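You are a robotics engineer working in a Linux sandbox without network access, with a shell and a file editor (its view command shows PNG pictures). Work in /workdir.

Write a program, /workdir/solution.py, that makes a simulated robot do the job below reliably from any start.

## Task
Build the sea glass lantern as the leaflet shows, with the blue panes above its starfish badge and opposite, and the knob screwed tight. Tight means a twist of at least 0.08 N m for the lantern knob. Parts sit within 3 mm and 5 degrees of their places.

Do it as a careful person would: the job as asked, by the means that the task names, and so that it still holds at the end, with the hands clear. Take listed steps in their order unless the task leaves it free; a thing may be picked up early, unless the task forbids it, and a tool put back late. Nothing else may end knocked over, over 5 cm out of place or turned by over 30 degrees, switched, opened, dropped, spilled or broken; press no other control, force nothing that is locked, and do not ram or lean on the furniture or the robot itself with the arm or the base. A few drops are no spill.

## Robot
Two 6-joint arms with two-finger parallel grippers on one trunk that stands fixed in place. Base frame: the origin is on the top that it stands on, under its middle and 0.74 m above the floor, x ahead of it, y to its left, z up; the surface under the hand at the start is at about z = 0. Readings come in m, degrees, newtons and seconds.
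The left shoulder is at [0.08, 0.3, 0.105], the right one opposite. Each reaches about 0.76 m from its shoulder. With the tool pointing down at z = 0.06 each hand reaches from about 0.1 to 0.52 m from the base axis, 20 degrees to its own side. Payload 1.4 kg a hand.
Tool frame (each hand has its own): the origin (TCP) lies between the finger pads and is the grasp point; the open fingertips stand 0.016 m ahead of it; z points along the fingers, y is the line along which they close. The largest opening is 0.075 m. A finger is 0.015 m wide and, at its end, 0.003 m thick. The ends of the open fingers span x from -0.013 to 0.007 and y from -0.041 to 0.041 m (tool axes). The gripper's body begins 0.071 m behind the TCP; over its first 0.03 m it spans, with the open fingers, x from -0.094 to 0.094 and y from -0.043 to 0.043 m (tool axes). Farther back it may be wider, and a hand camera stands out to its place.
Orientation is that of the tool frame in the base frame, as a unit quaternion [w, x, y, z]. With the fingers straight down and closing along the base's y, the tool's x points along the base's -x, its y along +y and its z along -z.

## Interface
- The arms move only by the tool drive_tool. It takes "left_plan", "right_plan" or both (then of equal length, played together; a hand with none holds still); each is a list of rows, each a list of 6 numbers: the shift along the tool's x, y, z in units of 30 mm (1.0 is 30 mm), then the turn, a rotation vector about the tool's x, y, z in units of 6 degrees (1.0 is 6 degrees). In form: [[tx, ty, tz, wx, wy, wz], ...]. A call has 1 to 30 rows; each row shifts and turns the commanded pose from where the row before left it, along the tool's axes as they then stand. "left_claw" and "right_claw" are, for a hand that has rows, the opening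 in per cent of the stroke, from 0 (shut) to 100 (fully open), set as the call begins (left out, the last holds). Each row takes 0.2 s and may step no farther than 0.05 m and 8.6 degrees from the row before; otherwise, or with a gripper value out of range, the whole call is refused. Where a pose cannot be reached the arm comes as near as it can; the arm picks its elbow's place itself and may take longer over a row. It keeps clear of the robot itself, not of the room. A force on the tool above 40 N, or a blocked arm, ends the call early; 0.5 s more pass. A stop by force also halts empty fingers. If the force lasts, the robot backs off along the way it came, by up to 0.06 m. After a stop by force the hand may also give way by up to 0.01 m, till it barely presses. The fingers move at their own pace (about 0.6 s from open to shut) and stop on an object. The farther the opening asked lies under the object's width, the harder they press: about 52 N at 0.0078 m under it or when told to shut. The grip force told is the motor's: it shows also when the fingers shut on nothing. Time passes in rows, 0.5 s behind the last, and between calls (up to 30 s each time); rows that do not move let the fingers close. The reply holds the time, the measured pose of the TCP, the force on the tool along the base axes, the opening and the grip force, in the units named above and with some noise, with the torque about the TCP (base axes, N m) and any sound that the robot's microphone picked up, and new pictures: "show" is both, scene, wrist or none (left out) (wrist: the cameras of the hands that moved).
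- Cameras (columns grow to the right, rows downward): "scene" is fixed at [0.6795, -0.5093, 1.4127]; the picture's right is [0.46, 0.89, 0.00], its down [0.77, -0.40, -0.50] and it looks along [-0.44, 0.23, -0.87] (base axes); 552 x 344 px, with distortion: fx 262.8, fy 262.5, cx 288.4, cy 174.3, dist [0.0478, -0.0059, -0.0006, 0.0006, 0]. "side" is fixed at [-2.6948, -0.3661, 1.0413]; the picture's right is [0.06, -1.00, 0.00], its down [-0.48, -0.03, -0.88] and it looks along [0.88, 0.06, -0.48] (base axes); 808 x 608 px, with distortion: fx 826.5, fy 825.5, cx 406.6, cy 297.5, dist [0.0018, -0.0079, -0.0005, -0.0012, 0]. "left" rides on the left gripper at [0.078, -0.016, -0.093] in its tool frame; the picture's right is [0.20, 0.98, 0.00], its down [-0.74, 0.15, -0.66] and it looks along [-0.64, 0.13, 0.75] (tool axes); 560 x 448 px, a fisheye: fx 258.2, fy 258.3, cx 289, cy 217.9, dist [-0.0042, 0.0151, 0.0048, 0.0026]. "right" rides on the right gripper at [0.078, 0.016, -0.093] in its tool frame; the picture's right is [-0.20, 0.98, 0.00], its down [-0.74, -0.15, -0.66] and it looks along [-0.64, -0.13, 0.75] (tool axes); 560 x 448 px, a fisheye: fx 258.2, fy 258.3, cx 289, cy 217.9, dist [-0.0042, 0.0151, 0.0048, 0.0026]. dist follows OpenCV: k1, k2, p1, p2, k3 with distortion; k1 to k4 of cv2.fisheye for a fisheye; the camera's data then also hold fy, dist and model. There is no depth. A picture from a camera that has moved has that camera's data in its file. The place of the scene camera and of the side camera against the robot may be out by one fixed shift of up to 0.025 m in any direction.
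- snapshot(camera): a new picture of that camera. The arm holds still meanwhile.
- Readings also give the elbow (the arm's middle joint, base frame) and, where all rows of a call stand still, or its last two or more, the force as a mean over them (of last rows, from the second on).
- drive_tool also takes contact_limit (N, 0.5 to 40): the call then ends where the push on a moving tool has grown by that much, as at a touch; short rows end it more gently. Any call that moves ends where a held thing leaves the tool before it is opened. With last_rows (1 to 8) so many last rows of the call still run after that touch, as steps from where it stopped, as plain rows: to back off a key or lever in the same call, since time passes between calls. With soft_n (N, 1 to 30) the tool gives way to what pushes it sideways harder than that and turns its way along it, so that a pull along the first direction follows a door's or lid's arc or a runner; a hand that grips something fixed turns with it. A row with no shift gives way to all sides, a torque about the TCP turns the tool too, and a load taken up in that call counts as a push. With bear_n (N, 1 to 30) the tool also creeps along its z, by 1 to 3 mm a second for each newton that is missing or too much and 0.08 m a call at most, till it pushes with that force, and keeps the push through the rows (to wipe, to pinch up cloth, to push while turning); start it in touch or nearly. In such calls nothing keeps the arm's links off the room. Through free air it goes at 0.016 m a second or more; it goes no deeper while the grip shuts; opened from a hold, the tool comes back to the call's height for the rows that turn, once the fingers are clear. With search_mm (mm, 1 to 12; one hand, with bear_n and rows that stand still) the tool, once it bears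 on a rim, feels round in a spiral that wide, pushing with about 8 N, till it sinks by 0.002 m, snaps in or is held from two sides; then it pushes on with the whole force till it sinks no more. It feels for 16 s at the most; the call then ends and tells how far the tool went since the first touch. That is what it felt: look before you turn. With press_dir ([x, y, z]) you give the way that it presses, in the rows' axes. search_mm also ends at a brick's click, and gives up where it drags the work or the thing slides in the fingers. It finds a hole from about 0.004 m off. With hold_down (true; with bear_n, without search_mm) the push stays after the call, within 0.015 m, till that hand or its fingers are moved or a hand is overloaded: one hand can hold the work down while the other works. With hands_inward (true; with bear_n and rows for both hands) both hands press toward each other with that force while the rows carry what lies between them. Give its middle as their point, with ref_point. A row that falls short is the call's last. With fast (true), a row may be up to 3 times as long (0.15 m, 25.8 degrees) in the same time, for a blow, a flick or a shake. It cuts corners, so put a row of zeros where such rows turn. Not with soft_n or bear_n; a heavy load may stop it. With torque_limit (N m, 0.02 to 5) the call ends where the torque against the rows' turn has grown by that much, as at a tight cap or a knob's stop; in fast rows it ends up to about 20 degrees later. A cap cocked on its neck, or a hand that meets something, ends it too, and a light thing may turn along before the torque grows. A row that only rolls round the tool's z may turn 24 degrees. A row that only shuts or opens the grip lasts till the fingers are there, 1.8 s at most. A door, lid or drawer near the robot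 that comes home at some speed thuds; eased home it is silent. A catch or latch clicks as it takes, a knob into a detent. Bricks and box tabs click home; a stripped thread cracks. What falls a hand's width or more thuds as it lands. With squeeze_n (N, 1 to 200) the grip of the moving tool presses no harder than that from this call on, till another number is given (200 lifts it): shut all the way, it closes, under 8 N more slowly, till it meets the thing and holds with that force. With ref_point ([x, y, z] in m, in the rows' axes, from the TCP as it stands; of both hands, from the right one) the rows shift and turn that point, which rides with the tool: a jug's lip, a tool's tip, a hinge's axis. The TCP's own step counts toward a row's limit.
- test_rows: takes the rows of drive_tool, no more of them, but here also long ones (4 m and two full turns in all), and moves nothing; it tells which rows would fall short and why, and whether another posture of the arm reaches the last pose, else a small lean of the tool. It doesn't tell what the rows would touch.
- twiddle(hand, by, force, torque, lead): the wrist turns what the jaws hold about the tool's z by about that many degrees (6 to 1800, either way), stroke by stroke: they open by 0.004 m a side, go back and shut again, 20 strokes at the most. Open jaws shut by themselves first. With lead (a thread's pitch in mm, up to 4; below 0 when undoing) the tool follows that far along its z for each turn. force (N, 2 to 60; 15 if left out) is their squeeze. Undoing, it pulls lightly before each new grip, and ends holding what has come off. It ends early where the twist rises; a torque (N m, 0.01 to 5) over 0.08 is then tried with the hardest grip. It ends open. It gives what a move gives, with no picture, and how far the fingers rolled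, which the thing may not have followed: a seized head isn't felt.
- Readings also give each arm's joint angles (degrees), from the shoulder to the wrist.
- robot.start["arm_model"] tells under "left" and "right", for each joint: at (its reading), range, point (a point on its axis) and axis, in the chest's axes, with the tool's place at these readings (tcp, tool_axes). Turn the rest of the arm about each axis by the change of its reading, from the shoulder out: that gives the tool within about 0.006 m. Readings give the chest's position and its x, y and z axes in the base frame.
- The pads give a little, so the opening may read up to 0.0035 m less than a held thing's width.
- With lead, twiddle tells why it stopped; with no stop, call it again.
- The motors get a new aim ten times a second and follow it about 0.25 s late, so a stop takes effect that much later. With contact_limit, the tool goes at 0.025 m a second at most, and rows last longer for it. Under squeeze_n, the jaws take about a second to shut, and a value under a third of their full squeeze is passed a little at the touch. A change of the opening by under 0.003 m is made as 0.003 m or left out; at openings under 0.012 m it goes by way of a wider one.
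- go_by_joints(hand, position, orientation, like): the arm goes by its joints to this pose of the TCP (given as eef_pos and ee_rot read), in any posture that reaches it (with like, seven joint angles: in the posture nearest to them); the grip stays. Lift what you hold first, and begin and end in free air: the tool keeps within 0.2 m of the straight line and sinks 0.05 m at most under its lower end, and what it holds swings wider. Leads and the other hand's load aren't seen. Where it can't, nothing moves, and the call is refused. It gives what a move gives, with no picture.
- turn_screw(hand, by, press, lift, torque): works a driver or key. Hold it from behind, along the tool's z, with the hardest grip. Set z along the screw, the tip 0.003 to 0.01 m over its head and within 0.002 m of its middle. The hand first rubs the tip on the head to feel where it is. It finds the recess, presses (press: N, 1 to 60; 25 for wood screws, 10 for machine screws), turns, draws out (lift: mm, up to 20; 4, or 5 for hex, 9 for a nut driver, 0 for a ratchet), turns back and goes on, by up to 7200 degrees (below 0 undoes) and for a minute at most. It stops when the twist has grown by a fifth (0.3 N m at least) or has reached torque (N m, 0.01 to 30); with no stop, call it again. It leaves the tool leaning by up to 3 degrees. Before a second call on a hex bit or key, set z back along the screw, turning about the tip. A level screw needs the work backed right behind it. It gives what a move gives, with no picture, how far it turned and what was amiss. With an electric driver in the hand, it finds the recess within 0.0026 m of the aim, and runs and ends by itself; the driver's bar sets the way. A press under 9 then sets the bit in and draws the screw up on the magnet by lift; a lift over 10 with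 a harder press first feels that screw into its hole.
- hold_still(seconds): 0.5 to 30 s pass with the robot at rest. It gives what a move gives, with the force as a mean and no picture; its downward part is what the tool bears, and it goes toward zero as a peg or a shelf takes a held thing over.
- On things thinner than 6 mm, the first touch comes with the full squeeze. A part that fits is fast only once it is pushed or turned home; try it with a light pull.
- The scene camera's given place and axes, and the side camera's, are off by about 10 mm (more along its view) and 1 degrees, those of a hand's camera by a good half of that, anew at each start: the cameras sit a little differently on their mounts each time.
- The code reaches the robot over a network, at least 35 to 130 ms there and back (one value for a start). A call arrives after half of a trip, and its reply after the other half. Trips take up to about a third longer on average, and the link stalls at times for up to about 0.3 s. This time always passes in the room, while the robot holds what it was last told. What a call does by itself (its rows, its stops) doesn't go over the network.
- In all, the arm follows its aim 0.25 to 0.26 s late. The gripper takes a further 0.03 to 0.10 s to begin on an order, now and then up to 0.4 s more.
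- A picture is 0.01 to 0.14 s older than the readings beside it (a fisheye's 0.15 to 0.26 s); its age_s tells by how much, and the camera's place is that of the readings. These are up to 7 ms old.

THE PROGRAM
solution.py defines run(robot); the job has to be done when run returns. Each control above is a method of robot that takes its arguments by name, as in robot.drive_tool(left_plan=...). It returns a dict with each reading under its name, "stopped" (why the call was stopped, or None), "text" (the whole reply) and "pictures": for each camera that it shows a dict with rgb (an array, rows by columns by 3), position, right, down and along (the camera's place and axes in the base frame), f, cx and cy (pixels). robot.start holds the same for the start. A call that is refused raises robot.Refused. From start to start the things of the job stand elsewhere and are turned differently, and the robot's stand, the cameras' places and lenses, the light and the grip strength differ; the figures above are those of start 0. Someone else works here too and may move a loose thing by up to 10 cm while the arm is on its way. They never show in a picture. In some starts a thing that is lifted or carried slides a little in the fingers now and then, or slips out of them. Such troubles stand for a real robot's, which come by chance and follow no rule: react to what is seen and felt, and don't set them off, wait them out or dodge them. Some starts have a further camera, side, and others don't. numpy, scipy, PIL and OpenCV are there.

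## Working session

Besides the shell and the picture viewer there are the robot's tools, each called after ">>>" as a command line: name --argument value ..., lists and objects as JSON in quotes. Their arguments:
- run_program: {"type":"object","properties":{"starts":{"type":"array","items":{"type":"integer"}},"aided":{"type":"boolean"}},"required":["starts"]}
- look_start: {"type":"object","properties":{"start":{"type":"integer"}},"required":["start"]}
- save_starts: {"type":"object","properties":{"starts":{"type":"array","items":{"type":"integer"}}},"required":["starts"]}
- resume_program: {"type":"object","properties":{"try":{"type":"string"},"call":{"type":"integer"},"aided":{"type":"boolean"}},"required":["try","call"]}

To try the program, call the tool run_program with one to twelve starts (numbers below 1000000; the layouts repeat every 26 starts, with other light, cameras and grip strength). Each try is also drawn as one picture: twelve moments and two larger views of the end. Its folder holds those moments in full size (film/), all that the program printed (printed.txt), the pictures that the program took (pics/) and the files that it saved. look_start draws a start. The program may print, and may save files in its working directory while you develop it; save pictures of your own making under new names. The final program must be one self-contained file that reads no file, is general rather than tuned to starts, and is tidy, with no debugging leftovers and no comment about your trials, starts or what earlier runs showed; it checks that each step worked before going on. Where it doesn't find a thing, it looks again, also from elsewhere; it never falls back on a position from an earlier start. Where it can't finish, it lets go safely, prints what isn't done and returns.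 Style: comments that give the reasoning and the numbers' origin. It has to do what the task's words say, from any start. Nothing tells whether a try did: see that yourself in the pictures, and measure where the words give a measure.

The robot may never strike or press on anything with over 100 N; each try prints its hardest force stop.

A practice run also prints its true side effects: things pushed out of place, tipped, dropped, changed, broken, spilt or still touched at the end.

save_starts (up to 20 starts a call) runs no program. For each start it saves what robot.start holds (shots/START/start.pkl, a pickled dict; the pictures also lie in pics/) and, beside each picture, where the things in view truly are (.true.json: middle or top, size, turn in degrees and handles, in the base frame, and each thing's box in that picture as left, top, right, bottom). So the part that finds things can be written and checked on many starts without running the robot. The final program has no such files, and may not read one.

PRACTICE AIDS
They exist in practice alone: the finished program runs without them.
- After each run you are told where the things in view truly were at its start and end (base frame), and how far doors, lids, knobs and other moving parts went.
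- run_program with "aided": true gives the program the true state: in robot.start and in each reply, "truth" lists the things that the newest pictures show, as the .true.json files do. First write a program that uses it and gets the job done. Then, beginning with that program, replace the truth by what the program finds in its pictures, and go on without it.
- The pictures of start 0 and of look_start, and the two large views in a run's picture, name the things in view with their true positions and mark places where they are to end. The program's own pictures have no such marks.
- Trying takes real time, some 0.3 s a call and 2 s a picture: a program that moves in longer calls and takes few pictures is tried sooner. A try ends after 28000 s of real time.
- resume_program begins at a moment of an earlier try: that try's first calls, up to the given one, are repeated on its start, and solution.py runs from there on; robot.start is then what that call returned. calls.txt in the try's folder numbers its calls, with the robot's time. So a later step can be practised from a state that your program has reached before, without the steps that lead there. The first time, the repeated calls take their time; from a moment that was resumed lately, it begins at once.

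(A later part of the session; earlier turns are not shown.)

```bash
cd /workdir && awk '/#248 /{p=1} /#312 /{p=0} p' runs/025_start143/log.txt | grep -v 'seed\|sync=1\|nudge\|rows [456]  F' | cut -c1-175 | head -80
```

```text
  #248 t537 rows 22  F [-4. -3. 16.] w 3.2/52 dq [-0.1 -0.6 -0.4  1.5  0.1  0. ] 
   L97  base 0.84(1.4) leafl 0.97 roof 1.00 frame 0.99(1.7) board 0.86 pane 1.00 pane 0.94 pane 0.60 board 0.98 post 0.59 post 0.43 post 0.79 post 0.58
ST down -1 [-0.4 -1.   5.8] [ 0.6 -0.1 -0.1] sd [0.4 0.2 0.5]
  #249 t538 rows 2 right_c=29.3 F [-1. -1.  5.] w 22.2/0 dq [ 0.1 -0.2  0.2  0.3  0.1 -0. ] 
  #250 t540 rows 8  F [ 1.  1. -1.] w 22.2/0 dq [ 0.4  0.1  0.2 -0.7  0.7  0.9] 
   L98  base 0.87 leafl 0.74(1.0) roof 0.92(1.8) frame 0.97(2.0) board 0.87 pane 0.91 pane 0.99 pane 0.98(5.8) pane 0.52 board 0.98 post 0.68 post 0.39 post 0.68 post 0.79 kno
ST left [-0.2  4.   4.2] [3.1 0.6 0.6] sd [4.4 5.6 2. ]
  #252 t545 rows 15  F [-2. -3. -3.] w 22.2/0 dq [-0.1 -0.4  0.8 -1.1 -0.5 -0.9] 
   L99  base 0.80 leafl 0.67 roof 0.96 frame 0.95 board 0.64 pane 1.00 pane 0.90 pane 0.94(3.5) pane 0.37 board 0.83 post 0.31 post 0.65 post 0.39 post 0.59 knob 0.93
  #254 t550 rows 18  F [-2.  0. -2.] w 22.2/0 dq [ 0.1  0.2 -0.3 -0.4  0.6  0.6] 
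   L100  base 0.88 leafl 0.77 roof 0.88 frame 0.91(1.1) board 0.89 pane 0.96 pane 0.83 pane 0.93(1.7) pane 0.09 board 1.00 post 0.32 post 0.72 post 0.37 post 0.72 candl 1.00
TROUBLE it does not sit in its place
  #255 t551 rows 2 right_c=29.6 F [1. 1. 1.] w 22.2/0 dq [ 0.1  0.2 -0.3 -0.4  0.6  0.6] 
  #256 t553 rows 7  F [2. 1. 0.] w 22.2/0 dq [ 0.   0.2 -0.2 -0.1  0.5  0.3] 
  #258 t557 rows 12  F [-4. -2. -3.] w 22.2/0 dq [ 0.2 -0.2 -0.3  0.7 -0.1 -0.4] 
   L101  base 0.90 leafl 0.73 roof 0.92 frame 1.00 board 0.72 pane 1.00 pane 0.62 pane 0.80 pane 0.66 board 0.85 post 0.57 post 0.59 post 0.76 post 0.52 holde 0.83 candl 0.93 
  #260 t561 rows 12  F [1. 0. 0.] w 22.2/0 dq [ 0.1  0.   0.1 -0.4  0.4  0.5] 
   L102  base 0.87 leafl 0.78 roof 0.87(1.0) frame 0.93(1.3) board 0.88 pane 1.00 pane 0.96 pane 1.00 pane 0.41 board 1.00 post 0.37 post 0.75 post 0.62 post 0.72
  #262 t566 rows 19  F [-0. -1. -2.] w 22.2/0 dq [ 0.1  0.2 -0.   0.  -0.4 -0.5] 
   L103  base 0.59 leafl 0.68 roof 0.96 frame 0.96 board 0.67 pane 1.00 pane 0.92 pane 0.87 pane 0.34 board 0.81 post 0.29 post 0.54 post 0.41 post 0.62 knob 0.93
  #264 t571 rows 18  F [-0.  1. -0.] w 22.2/0 dq [ 0.1 -0.2  0.2 -0.6  0.4  0.6] 
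   L104  base 0.82 leafl 0.78 roof 0.86(1.1) frame 0.88 board 0.90 pane 0.96 pane 0.81 pane 0.88(1.1) pane 0.19 board 1.00 post 0.23 post 0.69 post 0.61 post 0.62 candl 0.95
refind green pane moved 6.4 tilt 0
choose green pane cost 1.4 tilt 25 height 77 goal 1 [ 0.   -0.    1.    0.37 -0.13  0.03]
  #266 t576 rows 8 right_c=29.3 F [3. 0. 2.] w 22.2/0 dq [-0.1  0.   0.1  0.4 -0.4 -0.7] 
   L105  base 0.85 leafl 0.72 roof 0.93 frame 1.00 board 0.83 pane 1.00 pane 0.90 pane 0.98 pane 0.49 board 0.95 post 0.64 post 0.37 post 0.72 post 0.45 knob 0.95
  #267 t578 rows 7  F [-0. -1.  1.] w 22.2/0 dq [-0.1 -0.2 -0.2  0.6 -0.3 -0.6] 
   L106  base 0.83 leafl 0.81 roof 0.89 frame 0.98 board 0.82 pane 0.95 pane 0.93 pane 1.00 pane 0.52 board 0.95 post 0.63 post 0.46 post 0.63 post 0.37 knob 0.86
  #268 t580 rows 7  F [-1. -1.  0.] w 22.2/0 dq [-0.2 -0.1 -0.1  0.6 -0.3 -0.5] 
grip miss [-0.44  0.77  0.31]
  #269 t583 rows 6 right_c=0 squeeze=40 F [-3. -2. -0.] w 3.2/52 dq [-0.1  0.1 -0.3  0.8 -0.2 -0.4] 
  #270 t585 rows 7  F [-1. -0. -3.] w 3.2/52 dq [-0.   0.   0.2 -0.6 -0.2 -0.4] 
   L107  base 0.90 leafl 0.72 roof 0.96 frame 0.97 board 0.81 pane 0.97 pane 0.93 pane 0.99 pane 0.64 board 1.00 post 0.63 post 0.45 post 0.84 post 0.91 knob 0.98
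in hand [-0.29 -0.01  0.24  0.01  0.17  0.14] opening 0.0032
  #272 t589 rows 15  F [-1. -1. -1.] w 3.2/52 dq [-0.4 -0.  -0.3 -0.   0.2 -0.7] heard: thud
   L108  base 0.79(16.1) leafl 0.77 roof 0.90 frame 0.99(2.5) board 0.81 pane 1.00 pane 0.42 pane 0.97(1.1) pane 1.00 board 0.91 post 0.80 post 0.92 post 0.29 post 0.95 candl 
ST arrive [ -8.4 -20.3 126.5] [ 5.1 -1.1 10.8] sd [0.5 0.3 0.6]
TRIAL [0. 0.]
  #273 t593 rows 14  F [-4. -2. -4.] w 3.2/52 dq [ 0.1  0.1 -0.1  0.7 -0.2 -0.3] 
   L109  base 0.95 leafl 0.74 roof 0.92 frame 0.99(1.9) board 0.73 pane 1.00 pane 0.89 pane 0.97 pane 1.00 board 0.89 post 0.88 post 0.85 post 0.39 post 0.92 holde 0.84 candl 
ST hover [ -2.   -1.  109.4] [ 2.1 -0.2 -0.2] sd [0.4 0.2 0.5]
  #276 t598 rows 8  F [-2. -1. -1.] w 3.2/52 dq [-0.1 -0.3  0.4  0.1  0.   0. ] 
  #282 t608 rows 9  F [4. 2. 2.] w 3.2/52 dq [-0.   0.4 -0.   0.6  0.1  0.4] 
   L110  base 0.94 leafl 0.73 roof 0.92 frame 1.00(1.2) board 0.64 pane 1.00 pane 0.30 pane 0.96 pane 1.00 board 0.92 post 0.91 post 0.82 post 0.50 post 0.86 candl 0.91 knob 0
ST down 70 [ 0.5  0.4 68.1] [-0.4  0.1 -0.7] sd [0.4 0.2 0.5]
  #283 t613 rows 22  F [2. 1. 1.] w 3.2/52 dq [-0.   0.2 -0.3  0.5  0.2  0.6] 
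   L111  base 0.88(1.4) leafl 0.84 frame 1.00 board 0.77 pane 1.00 pane 1.00 board 0.97 post 0.87 post 0.86 post 0.65 post 0.78 knob 0.69
ST down -1 [ 0.3  0.1 -0.8] [ 0.1 -0.  -0.7] sd [0.4 0.2 0.5]
  #284 t615 rows 2 right_c=29.3 F [3. 1. 2.] w 22.2/0 dq [ 0.1  0.2 -0.2  0.5  0.3  0.6] 
  #285 t617 rows 9  F [ 0.  1. -2.] w 22.2/0 dq [-0.   0.7 -0.5 -0.2  0.2  0.7] 
   L112  base 0.82 leafl 0.72 roof 0.96 frame 1.00(1.2) board 0.76 pane 1.00 pane 0.16 pane 1.00 pane 1.00 board 0.95 post 0.82 post 0.89 post 0.34 post 0.77 candl 0.91 knob 0
ST left [-0.   0.  -0.1] [ 0.   0.  -0.2] sd [1.  1.  0.8]
CHECKPOINT 10 call 285
===== top frame
choose top frame cost 6.4 tilt 15 height 19 goal 1 [ 0.   -0.    1.    0.42 -0.17  0.13]
  #287 t622 rows 13 right_c=58.7 F [-0.  0.  1.] w 44.2/0 dq [ 0.2 -0.3 -0.2 -0.2 -0.3  0.9] 
   L113  base 0.78 leafl 0.92 frame 1.00 board 0.61 pane 0.19 pane 1.00 post 0.89 post 0.35
   L114  base 0.74 leafl 0.93 frame 1.00 board 0.68 post 0.20
grip miss [-1.91 -1.08 -0.91]
  #290 t626 rows 3  F [ 0.  1. -0.] w 44.2/0 dq [ 0.  -0.1  0.2 -0.6  0.   0.1] 
  #291 t628 rows 6 right_c=0 squeeze=50 F [-2. -3.  0.] w 22.9/52 dq [ 0.1 -0.   0.1 -0.3  0.1  0. ] 
   L115  base 0.67 leafl 0.78(1.7) frame 0.99 board 0.64(1.5) post 0.20
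in hand [0.31 0.02 0.9  0.1  0.38 0.05] opening 0.0229
  #294 t634 rows 14  F [-0. -1. -1.] w 0.0/41 dq [22.4 -5.7  2.2 -5.6  6.3 14.3] stopped in row 7 (right hand): the held thing left the tool; the commanded pose is now the mea
  #296 t636 rows 0 hold=1 F [-0.  0.  0.] w 0.0/40 dq [-0. -0.  0.  0.  0. -0.] 
TROUBLE the top frame slipped out of the fingers
  #297 t638 rows 2 right_c=58.7 F [-0. -0.  0.] w 44.5/0 dq [-0.1 -0.   0.  -0.   0.   0. ] 
  #298 t640 rows 7  F [ 1. -0. -2.] w 44.5/0 dq [-0.  -0.3  1.  -0.9 -0.2 -0.7] 
  #300 t643 rows 10  F [-2. -1. -2.] w 44.5/0 dq [ 0.3  0.7 -1.1 -0.  -0.3 -0.3] 
   L116  base 0.87 leafl 0.70(1.4) roof 0.90 board 0.98(1.8) pane 1.00 pane 0.37 pane 1.00 pane 0.99 board 0.85 post 0.94 post 0.81 post 0.41 post 0.87 holde 0.64 candl 0.89 k
  #302 t647 rows 12  F [4. 1. 2.] w 44.5/0 dq [ 0.  -0.1  0.3 -0.1  0.4  0.8] 
   L117  base 0.80 leafl 0.74 roof 0.92(1.1) board 0.90 pane 0.93 pane 0.06 pane 1.00 pane 1.00 board 0.97 post 0.91 post 0.89 post 0.05 post 0.76 knob 0.89
  #304 t650 rows 9  F [ 0.  0. -1.] w 44.5/0 dq [ 0.1  0.3 -1.1  0.3 -0.2 -0.6] 
   L118  base 0.95 leafl 0.78 roof 0.96(2.0) board 0.77 pane 1.00 pane 0.58 pane 1.00 pane 1.00 board 0.94 post 0.90 post 0.91 post 0.49 post 0.90 candl 0.99
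  #306 t654 rows 11  F [-0.  1.  1.] w 44.5/0 dq [ 0.2 -0.1 -0.4 -0.8  0.7  1.1] 
   L119  leafl 0.79 board 0.85 pane 0.93 pane 0.08 pane 1.00 post 0.03 post 0.94
refind top frame moved 184.7 tilt 1
choose top frame cost 7.0 tilt 15 height 19 goal 1 [ 0.   -0.    1.    0.42 -0.17  0.13]
  #308 t662 rows 26 right_c=58.7 F [-3. -4. -1.] w 44.5/0 dq [ 0.2 -0.1  0.  -0.3 -0.2 -0.4] 
   L120  base 0.85 leafl 0.99(1.4) roof 0.82(1.7) board 0.58(1.6) board 0.85 post 0.59 frame 0.99
```

```bash
cd /workdir; ls; wc -l src/*.py; cat ed.py build.py
```

```text
ba.py
build.py
cal1.pkl
cal1b.pkl
cal1c.pkl
cal3.pkl
cal3b.pkl
col.pkl
crop.py
dev.py
dev0.py
dev1.py
dev2.py
ed.py
exp
feas.py
lz.py
mont.py
old
pics
plot.py
runs
shapefit.py
shapes_dev.py
shots
solution.py
src
start0
sum.py
t.py
t10.py
t11.py
t12.py
t13.py
t14.py
t15.py
t16.py
t17.py
t18.py
t19.py
t2.py
t20.py
t21.py
t22.py
t23.py
t24.py
t25.py
t3.py
t4.py
t5.py
t6.py
t7.py
t8.py
t9.py
tab.py
v
zoom.py
zp.py
    94 src/a_geom.py
   171 src/b_shape.py
    89 src/c_view.py
   188 src/d_parts.py
    90 src/e_belief.py
   130 src/f_chain.py
   112 src/g_fit.py
   175 src/h_search.py
   255 src/i_world.py
   202 src/j_plan.py
   174 src/k_arm.py
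   160 src/l_kit.py
   121 src/m_grip.py
   196 src/n_move.py
   336 src/o_job.py
    79 src/z_debug.py
  2572 total
def sub(f,a,b,n=1):
    s=open('/workdir/src/'+f).read()
    assert s.count(a)>=1,(f,a)
    assert n!=1 or s.count(a)==1,(f,a,s.count(a))
    open('/workdir/src/'+f,'w').write(s.replace(a,b))
def between(f,a,b,new):
    """replaces from the start of a up to (not including) b; b None = to the end"""
    s=open('/workdir/src/'+f).read()
    assert s.count(a)==1,(f,a,s.count(a))
    i=s.index(a);j=len(s) if b is None else s.index(b,i+1)
    open('/workdir/src/'+f,'w').write(s[:i]+new+s[j:])
"""build.py [final|extra.py ...]: joins src/[a-y]_*.py into solution.py"""
import glob,sys,re
text=''.join(open(f).read() for f in sorted(glob.glob('/workdir/src/[a-y]_*.py')))
if sys.argv[1:]==['final']:
    text=''.join(l for l in text.splitlines(True) if not re.match(r'\s*debug(_\w+)?\(',l))
else:
    text+=open('/workdir/src/z_debug.py').read()+''.join('\n\n'+open(f).read() for f in sys.argv[1:])
compile(text,'solution.py','exec')
open('/workdir/solution.py','w').write(text)
print(len(text.splitlines()),'lines')
```

```bash
cd /workdir; cat src/n_move.py src/o_job.py
```

```text
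# ----------------------------------------------------------------------------------------------
# Picking up and putting in. Nothing is forced: the soft wrist would let a pushed part turn in the
# pads, so each part is lined up by sight, and its progress downward tells whether it goes in.
# ----------------------------------------------------------------------------------------------

# Where a part is tried if it does not go in, in steps of 2.5 times its play.
PROBES = np.array([(0, 0), (0, 0), (1, 0), (-1, 0), (0, 1), (0, -1), (1, 1), (-1, -1), (1, -1), (-1, 1)])


class Mover:
    def __init__(self, world, arm):
        self.world, self.arm, self.planner = world, arm, arm.planner

    def aside(self, hand, opening):
        """The roomiest straight way for the open hand, from this pose out into free air: poses
        7.5 mm apart, the last one's joint angles, and the least room on the way."""
        planner, best, choice = self.planner, -np.inf, None
        obstacles = planner.obstacles()
        back, distances = -hand[:3, 2], 7.5 * MM * np.arange(1, 15)
        for k, way in enumerate((back, unit(back + EZ), EZ, unit(back + unit(back * (1, 1, 0))))):
            poses = np.array([shift(*way * distance) @ hand for distance in distances])
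            q, reached = planner.solve(poses)
            room = np.where(reached, planner.clearance(q, opening, obstacles), -1)
            least = np.minimum.accumulate(room)
            worth = np.minimum(least, 5 * MM) + 0.3 * np.minimum(room, 20 * MM) \
                - 0.02 * np.abs(distances - 45 * MM) - 0.2 * MM * k
            end = 3 + worth[3:].argmax()
            if worth[end] > best:
                best, choice = worth[end], (poses[:end + 1], q[end], least[end])
        return choice

    def confirm(self, thing, least):
        self.arm.look(thing)
        if thing.fit.seen > 8 and thing.fit.match < least:
            raise Trouble(f"the {thing.name} is not where it was")

    def centre(self, hand):
        """Makes up for what friction has left of a move to this pose of the hand."""
        pads = apply(self.world.tool.pose(), 6 * MM * EZ)
        miss = apply(hand, 6 * MM * EZ) - pads
        debug("grip miss", miss / MM)
        if np.linalg.norm(miss) > 8 * MM:
            raise Trouble("something is in the hand's way")
        if np.abs(miss).max() > 1.5 * MM:
            self.arm.nudge(pads, miss, rest=1)

    def reach(self, thing, handling, hold, least=0.75):
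        """Brings the open fingers round a thing, with two looks on the way."""
        arm = self.arm
        arm.travel(self.aside(thing.pose() @ hold, handling.open)[1], handling.open, rest=3, show="wrist")
        self.confirm(thing, least)
        way, _, room = self.aside(thing.pose() @ hold, handling.open)
        if room < 0:
            raise Trouble(f"no room for the fingers at the {thing.name}")
        arm.slide(way[2], rest=3, show="wrist")
        self.confirm(thing, least)
        arm.slide(thing.pose() @ hold, 6 * MM, rest=2)
        self.centre(thing.pose() @ hold)

    def clasp(self, thing, handling, squeeze):
        self.arm.shut(squeeze)
        # The pads give, so the opening reads up to 3.5 mm under the width.
        if not max(handling.width - 5 * MM, handling.width / 2) < self.arm.opening < handling.width + 3 * MM:
            raise Trouble(f"the fingers did not close on the {thing.name}")

    def pick(self, thing, handling, hold, least):
        arm, world = self.arm, self.world
        self.reach(thing, handling, hold, least)
        self.clasp(thing, handling, handling.squeeze)
        world.jostle(thing.parent)
        thing.hand_over(world.hand)
        arm.held, arm.grasp = thing, arm.opening
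        thing.loosen(in_pads(thing, (0.7, 2, 0.7), (2, 1, 2)))
        try:
            arm.slide(shift(z=handling.lift) @ world.tool.pose(), 6 * MM, rest=3, show="wrist", touching=True)
        except Trouble:     # it may still be in its rack, which must not be dragged along
            arm.held = None
            thing.hand_over(None)
            raise
        # Once free, it lies midway between the pads, and flat faces lie flush with them.
        askew = 0.3 if thing.shape.period else 50
        thing.confine(world.hand, inv(hold), in_pads(thing, (50, 0.2, 50), (askew, 50, askew)))
        arm.look()
        debug("in hand", to_twist(hold @ thing.local) / np.repeat([MM, DEG], 3), "opening", arm.opening)

    def hold(self, thing):
        """The hand in the axes of the thing that it holds."""
        return inv(self.world.hand.local @ thing.local)

    def over(self, thing, seat, offset, height):
        """The joint angles that hold the thing this far above where it is clear of its seat. The
        wrist stands as it must at the entry, so only the large joints are left to move."""
        hold = self.hold(thing)
        q, reached = self.planner.solve((seat.pose(*offset, seat.entry) @ hold)[None], leeway=2)
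        if not reached[0]:
            raise Trouble(f"the arm cannot hold the {thing.name} over its place")
        return self.planner.raised(q[0], inv(hold)[:3, 3], seat.clear - seat.entry + height)

    def arrive(self, thing, handling, seat):
        """Carries the thing to above its seat, and returns the height at which to let go. The arm
        ends a long move up to 8 mm off. A slide in the fingers calls for a new plan."""
        for _ in range(3):
            cost, let_go = rate_seat(self.planner, thing, seat, handling, self.hold(thing)[None], 2)
            if not np.isfinite(cost.min()):
                raise Trouble(f"the {thing.name} cannot be put in as it is held")
            seat.local, hold = seat.local @ turns_of(thing.shape)[cost.argmin()], self.hold(thing)
            self.arm.travel(self.over(thing, seat, (0, 0), 20 * MM), rest=3, show="wrist")
            self.arm.look(*[seat.frame] * bool(seat.frame))
            debug_miss("arrive", thing, seat)
            if np.abs(to_twist(inv(hold) @ self.hold(thing)) / np.repeat([MM, DEG], 3)).max() < 4:
                break
        group = [] if seat.frame is None else [seat.frame, *self.world.riders(seat.frame)]
        seen = np.array([member.fit.seen for member in group])
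        if seen.sum() > 20 and seen @ [member.fit.match for member in group] < 0.55 * seen.sum():
            raise Trouble(f"the {seat.frame.name} is not where it was")
        return let_go[cost.argmin(), 0]

    def nudge_to(self, thing, seat, spot):
        """Nudges the held thing toward a spot above its seat; returns what is left."""
        foot = thing.pose()[:3, 3]
        self.arm.nudge(foot, seat.pose(*spot)[:3, 3] - foot)
        debug_miss("nudge %.0f" % (spot[2] / MM), thing, seat)
        return seat.miss(thing) - spot

    def line_up(self, thing, handling, seat, offset):
        """Brings the held thing to 2 mm over the entry; False if something is in its way."""
        self.arm.follow([self.over(thing, seat, offset, 7 * MM)], 4 * MM, rest=3, show="wrist",
                        touching=True)
        self.arm.look()
        debug_miss("hover", thing, seat)
        for height in sorted({seat.clear, seat.entry}, reverse=True):
            for count in range(4):
                miss = self.nudge_to(thing, seat, np.r_[offset, height + 2 * MM])
                if np.abs(miss[:2]).max() < handling.play and miss[2] < 1.2 * MM:
                    break
                if count and miss[2] > 2.5 * MM:
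                    return False
        return True

    def lower(self, thing, seat, offset, let_go):
        """Lowers the lined-up thing to the height at which to let go; False if it sticks."""
        for depth in (2 * MM, 6 * MM):
            if depth < seat.entry + 1 * MM:
                if self.nudge_to(thing, seat, np.r_[offset, seat.entry - depth])[2] > 3 * MM:
                    return False
        # A long way has a check half way down. At the end the thing is aimed 1 mm too deep.
        way = seat.entry - let_go
        for height in [seat.entry - 25 * MM] * int(way > 40 * MM) + [let_go - 1 * MM]:
            self.arm.slide(seat.pose(z=height) @ self.hold(thing), 4 * MM, rest=3, show="wrist",
                           touching=True)
            self.world.jostle(seat.frame)
            self.arm.look()
            debug_miss("down %.0f" % (height / MM), thing, seat)
            miss = seat.miss(thing)
            if miss[2] - height > np.clip(way / 2, 4 * MM, 10 * MM) + 1 * MM \
                    or seat.entry and (np.hypot(*miss[:2]) > 5 * MM or seat.skew(thing) > 5):
                return False
        return True

    def draw_out(self, thing, seat):
        self.world.jostle(seat.frame)
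        if seat.miss(thing)[2] < seat.clear - 8 * MM:
            self.arm.slide(seat.pose(z=seat.clear + 2 * MM) @ self.hold(thing), 5 * MM, touching=True)

    def put(self, thing, handling, seat, trials=6, goes_in=None):
        """Puts the held thing into its seat, and draws the hand back."""
        let_go = self.arrive(thing, handling, seat)
        try:
            for offset in 2.5 * handling.play * PROBES[:trials]:
                debug("TRIAL", offset / MM)
                if self.line_up(thing, handling, seat, offset) \
                        and (goes_in or self.lower)(thing, seat, offset, let_go):
                    break
                self.draw_out(thing, seat)
            else:
                raise Trouble(f"the {thing.name} does not go in")
        except Trouble:
            if self.arm.held:
                self.draw_out(thing, seat)
                self.arm.follow([self.over(thing, seat, (0, 0), 15 * MM)], 4 * MM, touching=True)
            raise
        self.arm.open(handling.open)
        if seat.entry:
            thing.put(seat.frame, seat.local, slack(thing, 0.8, 0.8))
        else:
            thing.hand_over(seat.frame)
            thing.loosen(slack(thing, 2, 2))
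        self.withdraw()
        self.world.jostle(seat.frame)
        self.arm.look(thing)
        debug_miss("left", thing, seat)

    def withdraw(self):
        self.arm.slide(self.aside(self.world.tool.pose(), self.arm.opening)[0][-1], rest=3, show="wrist")


# ----------------------------------------------------------------------------------------------
# The job, in the leaflet's order.
# ----------------------------------------------------------------------------------------------

DETOUR = 25         # what it costs to lay a part down and grip it anew
TRIES = 8           # for each step
TWIST = 0.11        # N m: the 0.08 asked for, and the noise of the torque reading


class Job:
    def __init__(self, robot):
        self.world = World(robot.start)
        self.planner = Planner(self.world, robot.start)
        self.arm = Arm(robot, self.world, self.planner)
        self.mover = Mover(self.world, self.arm)
        self.kit = None
        self.random = np.random.default_rng(0)
        self.todo = []

    # Choosing grips, and places to lay a part down.

    def free_spots(self, thing):
        """The two roomiest level places within easy reach, between the arm's foot and the kit."""
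        world, foot = self.world, self.world.chain.points[0]
        x, y = np.meshgrid(*[np.arange(-0.4, 0.4, 0.015)] * 2)
        spots = np.c_[x.ravel(), y.ravel(), 0 * x.ravel()] + foot * (1, 1, 0)
        known = ConvexHull(np.vstack([foot] + [apply(top.pose(), top.shape.corners)
                                               for top, _, _ in world.floors])[:, :2]).equations
        spots = spots[(spots[:, :2] @ known[:, :2].T + known[:, 2]).max(1) < -20 * MM]
        spots[:, 2] = world.floor(spots)
        radius = thing.shape.radius
        steps = np.ptp([world.floor(spots + (radius + 10 * MM) * rot(EZ * a * DEG)[:, 0])
                        for a in range(0, 360, 30)] + [spots[:, 2]], axis=0)
        spots = spots[(steps == 0) & (spots[:, 2] <= BOARD * MM)]
        room = np.min([shape.distance(apply(inv(T), spots + (0, 0, 0.06)))
                       for shape, T in self.planner.fixed], 0) - 0.04
        for other in set(world.things) - {thing}:
            points = apply(other.pose(), other.shape.cloud)
            points = thin(points[points[:, 2] > (BOARD + 4) * MM, :2], 10 * MM)
            room = np.minimum(room, np.linalg.norm(spots[:, None, :2] - points, axis=2).min(1))
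        reach = np.linalg.norm((spots - foot)[:, :2], axis=1)
        worth = np.minimum(room - radius, 0.07) - 0.4 * np.abs(reach - 0.29)
        worth[room < radius + 15 * MM] = -np.inf
        chosen = []
        while len(chosen) < 2 and np.isfinite(worth).any():
            chosen.append(spots[worth.argmax()])
            worth[np.linalg.norm(spots - chosen[-1], axis=1) < 0.08] = -np.inf
        return chosen

    def rests(self, thing, handling):
        """Where a part can be laid down: in its empty racks, or on free spots."""
        rests = []
        if handling in (POST, PANE):
            name, seats, depth = ("post", POST_SEATS, 16) if handling is POST else ("pane", PANE_SEATS, 14)
            rests = [Seat(self.kit.racks[name], local, depth) for local in seats]
            others = [other for other in self.world.things if other is not thing and other.shape.loose]
            rests = [rest for rest in rests
                     if all(np.linalg.norm(rest.miss(other)) > 25 * MM for other in others)]
        if handling is not PANE:
            shape = thing.shape
            poses = [shape.resting(yaw, tilt) for tilt in shape.tilts[handling is POST:2]
                     for yaw in range(0, 360 if tilt else max(shape.period, 1), 30)]
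            rests += [Seat(None, shift(*spot) @ T) for spot in self.free_spots(thing) for T in poses]
        return rests

    def choose(self, thing, handling, seat, whim):
        """The grip to take, and where to go with it: to the seat, or to a rest from which there
        is a grip for the seat. `whim` mixes the costs up, so that a failure is not repeated."""
        planner, grips = self.planner, handling.grips
        if not thing.shape.period:      # a round part's y axis is taken level
            thing.turn(spin(heading(thing.pose()[2, :2])))
        start = rate_grips(planner, thing, thing.pose(), handling, grips, handling.lift)[0]
        end = np.where(handling.final, rate_seat(planner, thing, seat, handling, grips)[0].min(0), np.inf)
        costs = handling.costs + whim * self.random.random(len(grips))
        stops, goals, turns = [start.min(0), end], [None, seat], turns_of(thing.shape)
        for _ in range(40):
            stops[0] = start.min(0)
            if len(goals) == 2 and (stops[0] + end + costs).min() > DETOUR:
                goals += self.rests(thing, handling)
                stops += [rate_seat(planner, thing, rest, handling, grips)[0].min(0) for rest in goals[2:]]
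            legs = np.array(stops)[:, None] + stops + costs
            length, after = dijkstra(legs.min(2) + DETOUR, indices=1, return_predecessors=True)
            if not np.isfinite(length[0]):
                break
            k = legs[0, after[0]].argmin()
            turn = start[:, k].argmin()
            if self.mover.aside(thing.pose() @ turns[turn] @ grips[k], handling.open)[2] > 1 * MM:
                debug("choose", thing.name, "cost %.1f" % (length[0] - DETOUR), "tilt %.0f" % (angle_between(grips[k][:3, 2], -EZ) * np.sign(grips[k][0, 2])), "height %.0f" % (grips[k][2, 3] / MM), "goal", after[0], goals[after[0]].pose()[:3, 2:].T.ravel().round(2))
                thing.turn(turns[turn])
                return grips[k], goals[after[0]]
            start[turn, k] = np.inf
        raise Trouble(f"the hand finds no way to take the {thing.name} to its place")

    def park(self, thing, handling):
        """Lays the held part down where that is easiest."""
        hold = self.mover.hold(thing)[None]
        rests = self.rests(thing, handling)
        costs = [rate_seat(self.planner, thing, rest, handling, hold, 1)[0].min() for rest in rests]
        for k in np.argsort(costs)[:3]:
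            with suppress(Trouble):
                self.mover.put(thing, handling, rests[k])
            if not self.arm.held:
                return
        raise Trouble(f"no place to lay the {thing.name} down")

    # Fitting one part.

    def seated(self, thing, seat):
        """Whether the last picture shows the part in its seat. It cannot truly lie too deep, but
        a rounded rim makes it seem so."""
        miss = seat.miss(thing, thing.shape.middle)
        miss[2] *= 1 if miss[2] > 0 else 0.3
        return thing in self.world.things and not self.arm.held \
            and thing.fit.seen > 8 and thing.fit.match > 0.7 \
            and np.linalg.norm(miss) < 2.8 * MM and seat.skew(thing) < 5

    def release(self, handling):
        self.arm.open(max(handling.open, self.arm.opening))
        with suppress(Trouble):
            self.mover.withdraw()

    def recover(self, thing, handling, seat, regrip):
        """Looks for where things are now. A part that is still held gets one more try as it is."""
        arm, kit = self.arm, self.kit
        if not arm.held:
            self.release(handling)
        kit.refind(kit.base)
        if arm.held and regrip:
            self.park(thing, handling)
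        if not arm.held:
            if thing.parent in kit.racks.values():
                kit.refind(thing.parent)
            kit.refind(thing, [seat.pose()])

    def bring(self, thing, handling, seat, whim):
        """Takes a part to its seat, laying it down on the way as often as its grips need."""
        for _ in range(4):
            goal = seat
            if not self.arm.held:
                hold, goal = self.choose(thing, handling, seat, whim)
                self.mover.pick(thing, handling, hold, 0.6 if whim else 0.75)
            self.mover.put(thing, handling, goal, 6 + whim,
                           self.catches if goal.frame is self.kit.roof else None)
            if goal is seat:
                break
            self.kit.refind(thing)
        if not self.seated(thing, seat):
            self.kit.inspect(thing)
        if not self.seated(thing, seat):
            raise Trouble("it does not sit in its place")

    def fit(self, thing, handling, seat):
        debug("=====", thing.name)
        for count in range(TRIES):
            try:
                if count:
                    self.recover(thing, handling, seat, count % 2 == 0)
                elif thing.shape.radius < SMALL:
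                    self.kit.refind(thing)      # how a small part lies shows only from near by
                if not self.seated(thing, seat):
                    self.bring(thing, handling, seat, 2 * count)
                thing.hand_over(seat.frame)
                return
            except Trouble as trouble:
                debug("TROUBLE", trouble)
                reason = trouble
        raise Trouble(f"{thing.name}: {reason}")

    # The knob.

    def knob_height(self):
        """Looks, and tells how far the knob is over the roof's cap."""
        knob, roof = self.kit.knob, self.kit.roof
        roof.loosen(slack(roof, (1, 1, 0.3), (0.3, 0.3, 1)))        # its play in the frame
        self.world.jostle(roof)
        self.arm.look(roof)
        return (inv(roof.pose()) @ knob.pose())[2, 3] - CAP * MM

    def catches(self, knob, seat, offset, _):
        """Sets the knob on the stud. If the thread has caught, a light pull lifts the roof too."""
        mover, roof = self.mover, self.kit.roof
        mover.nudge_to(knob, seat, np.r_[offset, -0.5 * MM])
        debug("landed", self.knob_height() / MM)
        resting, before = roof.local, seat.pose(z=-0.5 * MM)
        mover.nudge_to(knob, seat, np.r_[offset, 6 * MM])
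        roof.loosen(slack(roof, (0.5, 0.5, 3), 1.5))
        height = self.knob_height()
        debug("pulled", height / MM, "roof", (roof.local[2, 3] - resting[2, 3]) / MM)
        roof.put(self.kit.base, resting, slack(roof, 0.5, 0.3))
        if height > 10 * MM:
            return False
        self.arm.nudge(knob.pose()[:3, 3], (before - knob.pose())[:3, 3])
        return True

    def sweep(self):
        """The grip and the headings for a stroke round the knob, of up to 105 degrees. The less the
        hand leans, the less the soft wrist has to bear."""
        knob, planner = self.kit.knob, self.planner
        headings, strokes = np.arange(180, -180, -5), []
        for tilt in (30, 35, 40, 45):
            hands = np.array([shift(*knob.pose()[:3, 3]) @ spin(a) @ grip(tilt, 9) for a in headings])
            q, reached = planner.solve(hands, leeway=-1)
            reached &= planner.clearance(q, 45 * MM, planner.obstacles([knob])) > 2 * MM
            for first, last in np.flatnonzero(np.diff(np.r_[0, reached, 0])).reshape(-1, 2):
                count = min(last - first, 22)
                strokes.append((count - 0.4 * tilt, tilt, headings[(first + last - count) // 2:][:count]))
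        _, tilt, headings = max(strokes, key=lambda stroke: stroke[0], default=(0, 0, []))
        if len(headings) < 7:
            raise Trouble("the arm has no room to turn the knob")
        debug("sweep", headings[0], headings[-1], tilt)
        return grip(tilt, 9), headings

    def screw(self):
        """The hand cannot stand upright over the lantern, so it swings round the knob, leaning,
        stroke by stroke. The thread has 6 turns of 1 mm. Once the knob is tight the pads slip on
        it, at 0.007 N m for each newton of squeeze, which spares the thread. They would soon walk
        off it, so the twist is read every 35 degrees."""
        arm, mover, base, knob = self.arm, self.mover, self.kit.base, self.kit.knob
        hold, headings = self.sweep()
        legs = np.array_split(np.arange(1, len(headings)), (len(headings) + 5) // 7)

        def hands():
            """Swinging round the base's axis draws the loose roof toward the middle."""
            axis = apply(base.pose(), (inv(base.pose()) @ knob.pose())[2, 3] * EZ)
            return np.array([shift(*axis) @ spin(a) @ hold for a in headings])

        middle = len(headings) // 2
        knob.turn(spin(headings[middle] - heading(knob.pose()[:3, 0])))
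        mover.reach(knob, KNOB, hold)
        arm.follow(self.planner.solve(hands())[0][middle::-1], rest=2, touching=True)
        # The reading holds the joints' friction too, some 0.07 N m, which free strokes show.
        free, tight, turned, height = [[0.07] for _ in legs], 0, 0, self.knob_height()
        while tight < 2:
            if turned > 10 * 360:
                raise Trouble("the knob does not come tight")
            mover.centre(hands()[0])
            mover.clasp(knob, KNOB, 30 if turned < 7.5 * 360 else 45)
            route = self.planner.solve(hands())[0]
            for leg, readings in zip(legs, free):
                # A push of 1.5 N keeps the roof down.
                arm.follow([q + arm.strain(q, -1.5 * EZ) for q in route[leg]], rest=2, touching=True)
                turned += 5 * len(leg)
                torque = arm.reply["right_torque"][2]
                debug("leg", leg[0], "torque", torque, "over %.2f" % (torque - np.median(readings)))
                if height < 3.5 * MM and torque - np.median(readings) > TWIST:
                    tight += 1
                    break
                tight = 0
                readings.append(torque)
            arm.follow(route[leg[-1] - 1::-1], rest=2, touching=True, wait=2, right_claw=arm.claw(42 * MM))
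            arm.anchor()
            knob.loosen(slack(knob, 0.5, 0.5))
            height = self.knob_height()
            debug("stroke", turned, "torque", torque, "height %.1f" % (height / MM), "match %.2f" % knob.fit.match, "roof", self.kit.roof.local[:2, 3] / MM)
        arm.follow(route[1:middle], touching=True)

    def tighten(self):
        for count in range(3):
            try:
                if count:
                    self.release(KNOB)
                    self.kit.refind(self.kit.base)
                self.screw()
                return self.release(KNOB)
            except Trouble as trouble:
                debug("TROUBLE", trouble)
                reason = trouble
        self.release(KNOB)
        raise reason

    # The whole.

    def steps(self):
        """Each part with its handling and its seat. Far ones go in before near ones, which would
        be in the arm's way. The heights are those measured on the built lantern."""
        kit, base, foot = self.kit, self.kit.base, self.world.chain.points[0]

        def outward(items):
            return sorted(items, key=lambda item: np.linalg.norm((item.pose()[:3, 3] - foot)[:2]))

        steps = [(kit.holder, HOLDER, Seat(base, shift(z=DECK * MM), entry=6)),
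                 (kit.candle, CANDLE, Seat(kit.holder, shift(z=3 * MM), entry=19))]
        sockets = [Seat(base, shift(x * PITCH * MM, y * PITCH * MM, 14.6 * MM), entry=17.4)
                   for x, y in CORNERS]
        steps += [(post, POST, seat) for post, seat in zip(outward(kit.posts), outward(sockets))][::-1]
        # A pane has to pass between the posts' pins before it meets their grooves.
        for colour, turns in (("blue", (0, 180)), ("green", (90, 270))):
            slots = [Seat(base, spin(turn) @ shift(0, -PITCH * MM, DECK * MM), entry=95, clear=105, drop=50)
                     for turn in turns]
            panes = [pane for pane in kit.panes if colour in pane.name]
            steps += [(pane, PANE, seat) for pane, seat in zip(outward(panes), outward(slots)[::-1])]
        return steps + [(kit.frame, FRAME, Seat(base, shift(z=127 * MM), entry=10)),
                        (kit.roof, ROOF, Seat(base, shift(z=129 * MM), entry=8)),
                        (kit.knob, KNOB, Seat(kit.roof, shift(z=(CAP + 7.5) * MM), entry=2.5))]

    def build(self):
        if not self.kit:
            self.kit = Kit(self.world, self.arm)
            self.todo = self.steps()
        while self.todo:
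            self.fit(*self.todo[0])
            self.todo.pop(0)
            debug_save(self, str(13 - len(self.todo)))
        self.tighten()

    def leave(self):
        """Lays down what is still held, and takes the hand well clear of the lantern."""
        arm, thing = self.arm, self.arm.held
        if thing:
            handling = self.todo[0][1]
            with suppress(Trouble):
                self.park(thing, handling)
            if arm.held:        # then straight down, till it bears on something
                height = apply(thing.pose(), thing.shape.corners)[:, 2].min()
                with suppress(Trouble):
                    arm.slide(shift(z=-height) @ self.world.tool.pose(), 5 * MM, contact_limit=8)
                thing.hand_over(None)
                self.release(handling)
        if self.kit:
            self.kit.survey(SURVEY[:1])


def run(robot):
    job = Job(robot)
    try:
        job.build()
        debug("DONE")
    except Trouble as trouble:
        debug("GAVE UP", trouble)
        counts = Counter(thing.name for thing, _, _ in job.todo)
        left = [f"fit {count} x {name}" for name, count in counts.items()] if job.kit else ["fit the parts"]
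        print(f"Stopped: {trouble}. Not done:", ", ".join(left + ["tighten the knob"]))
    with suppress(Trouble):
        job.leave()
```

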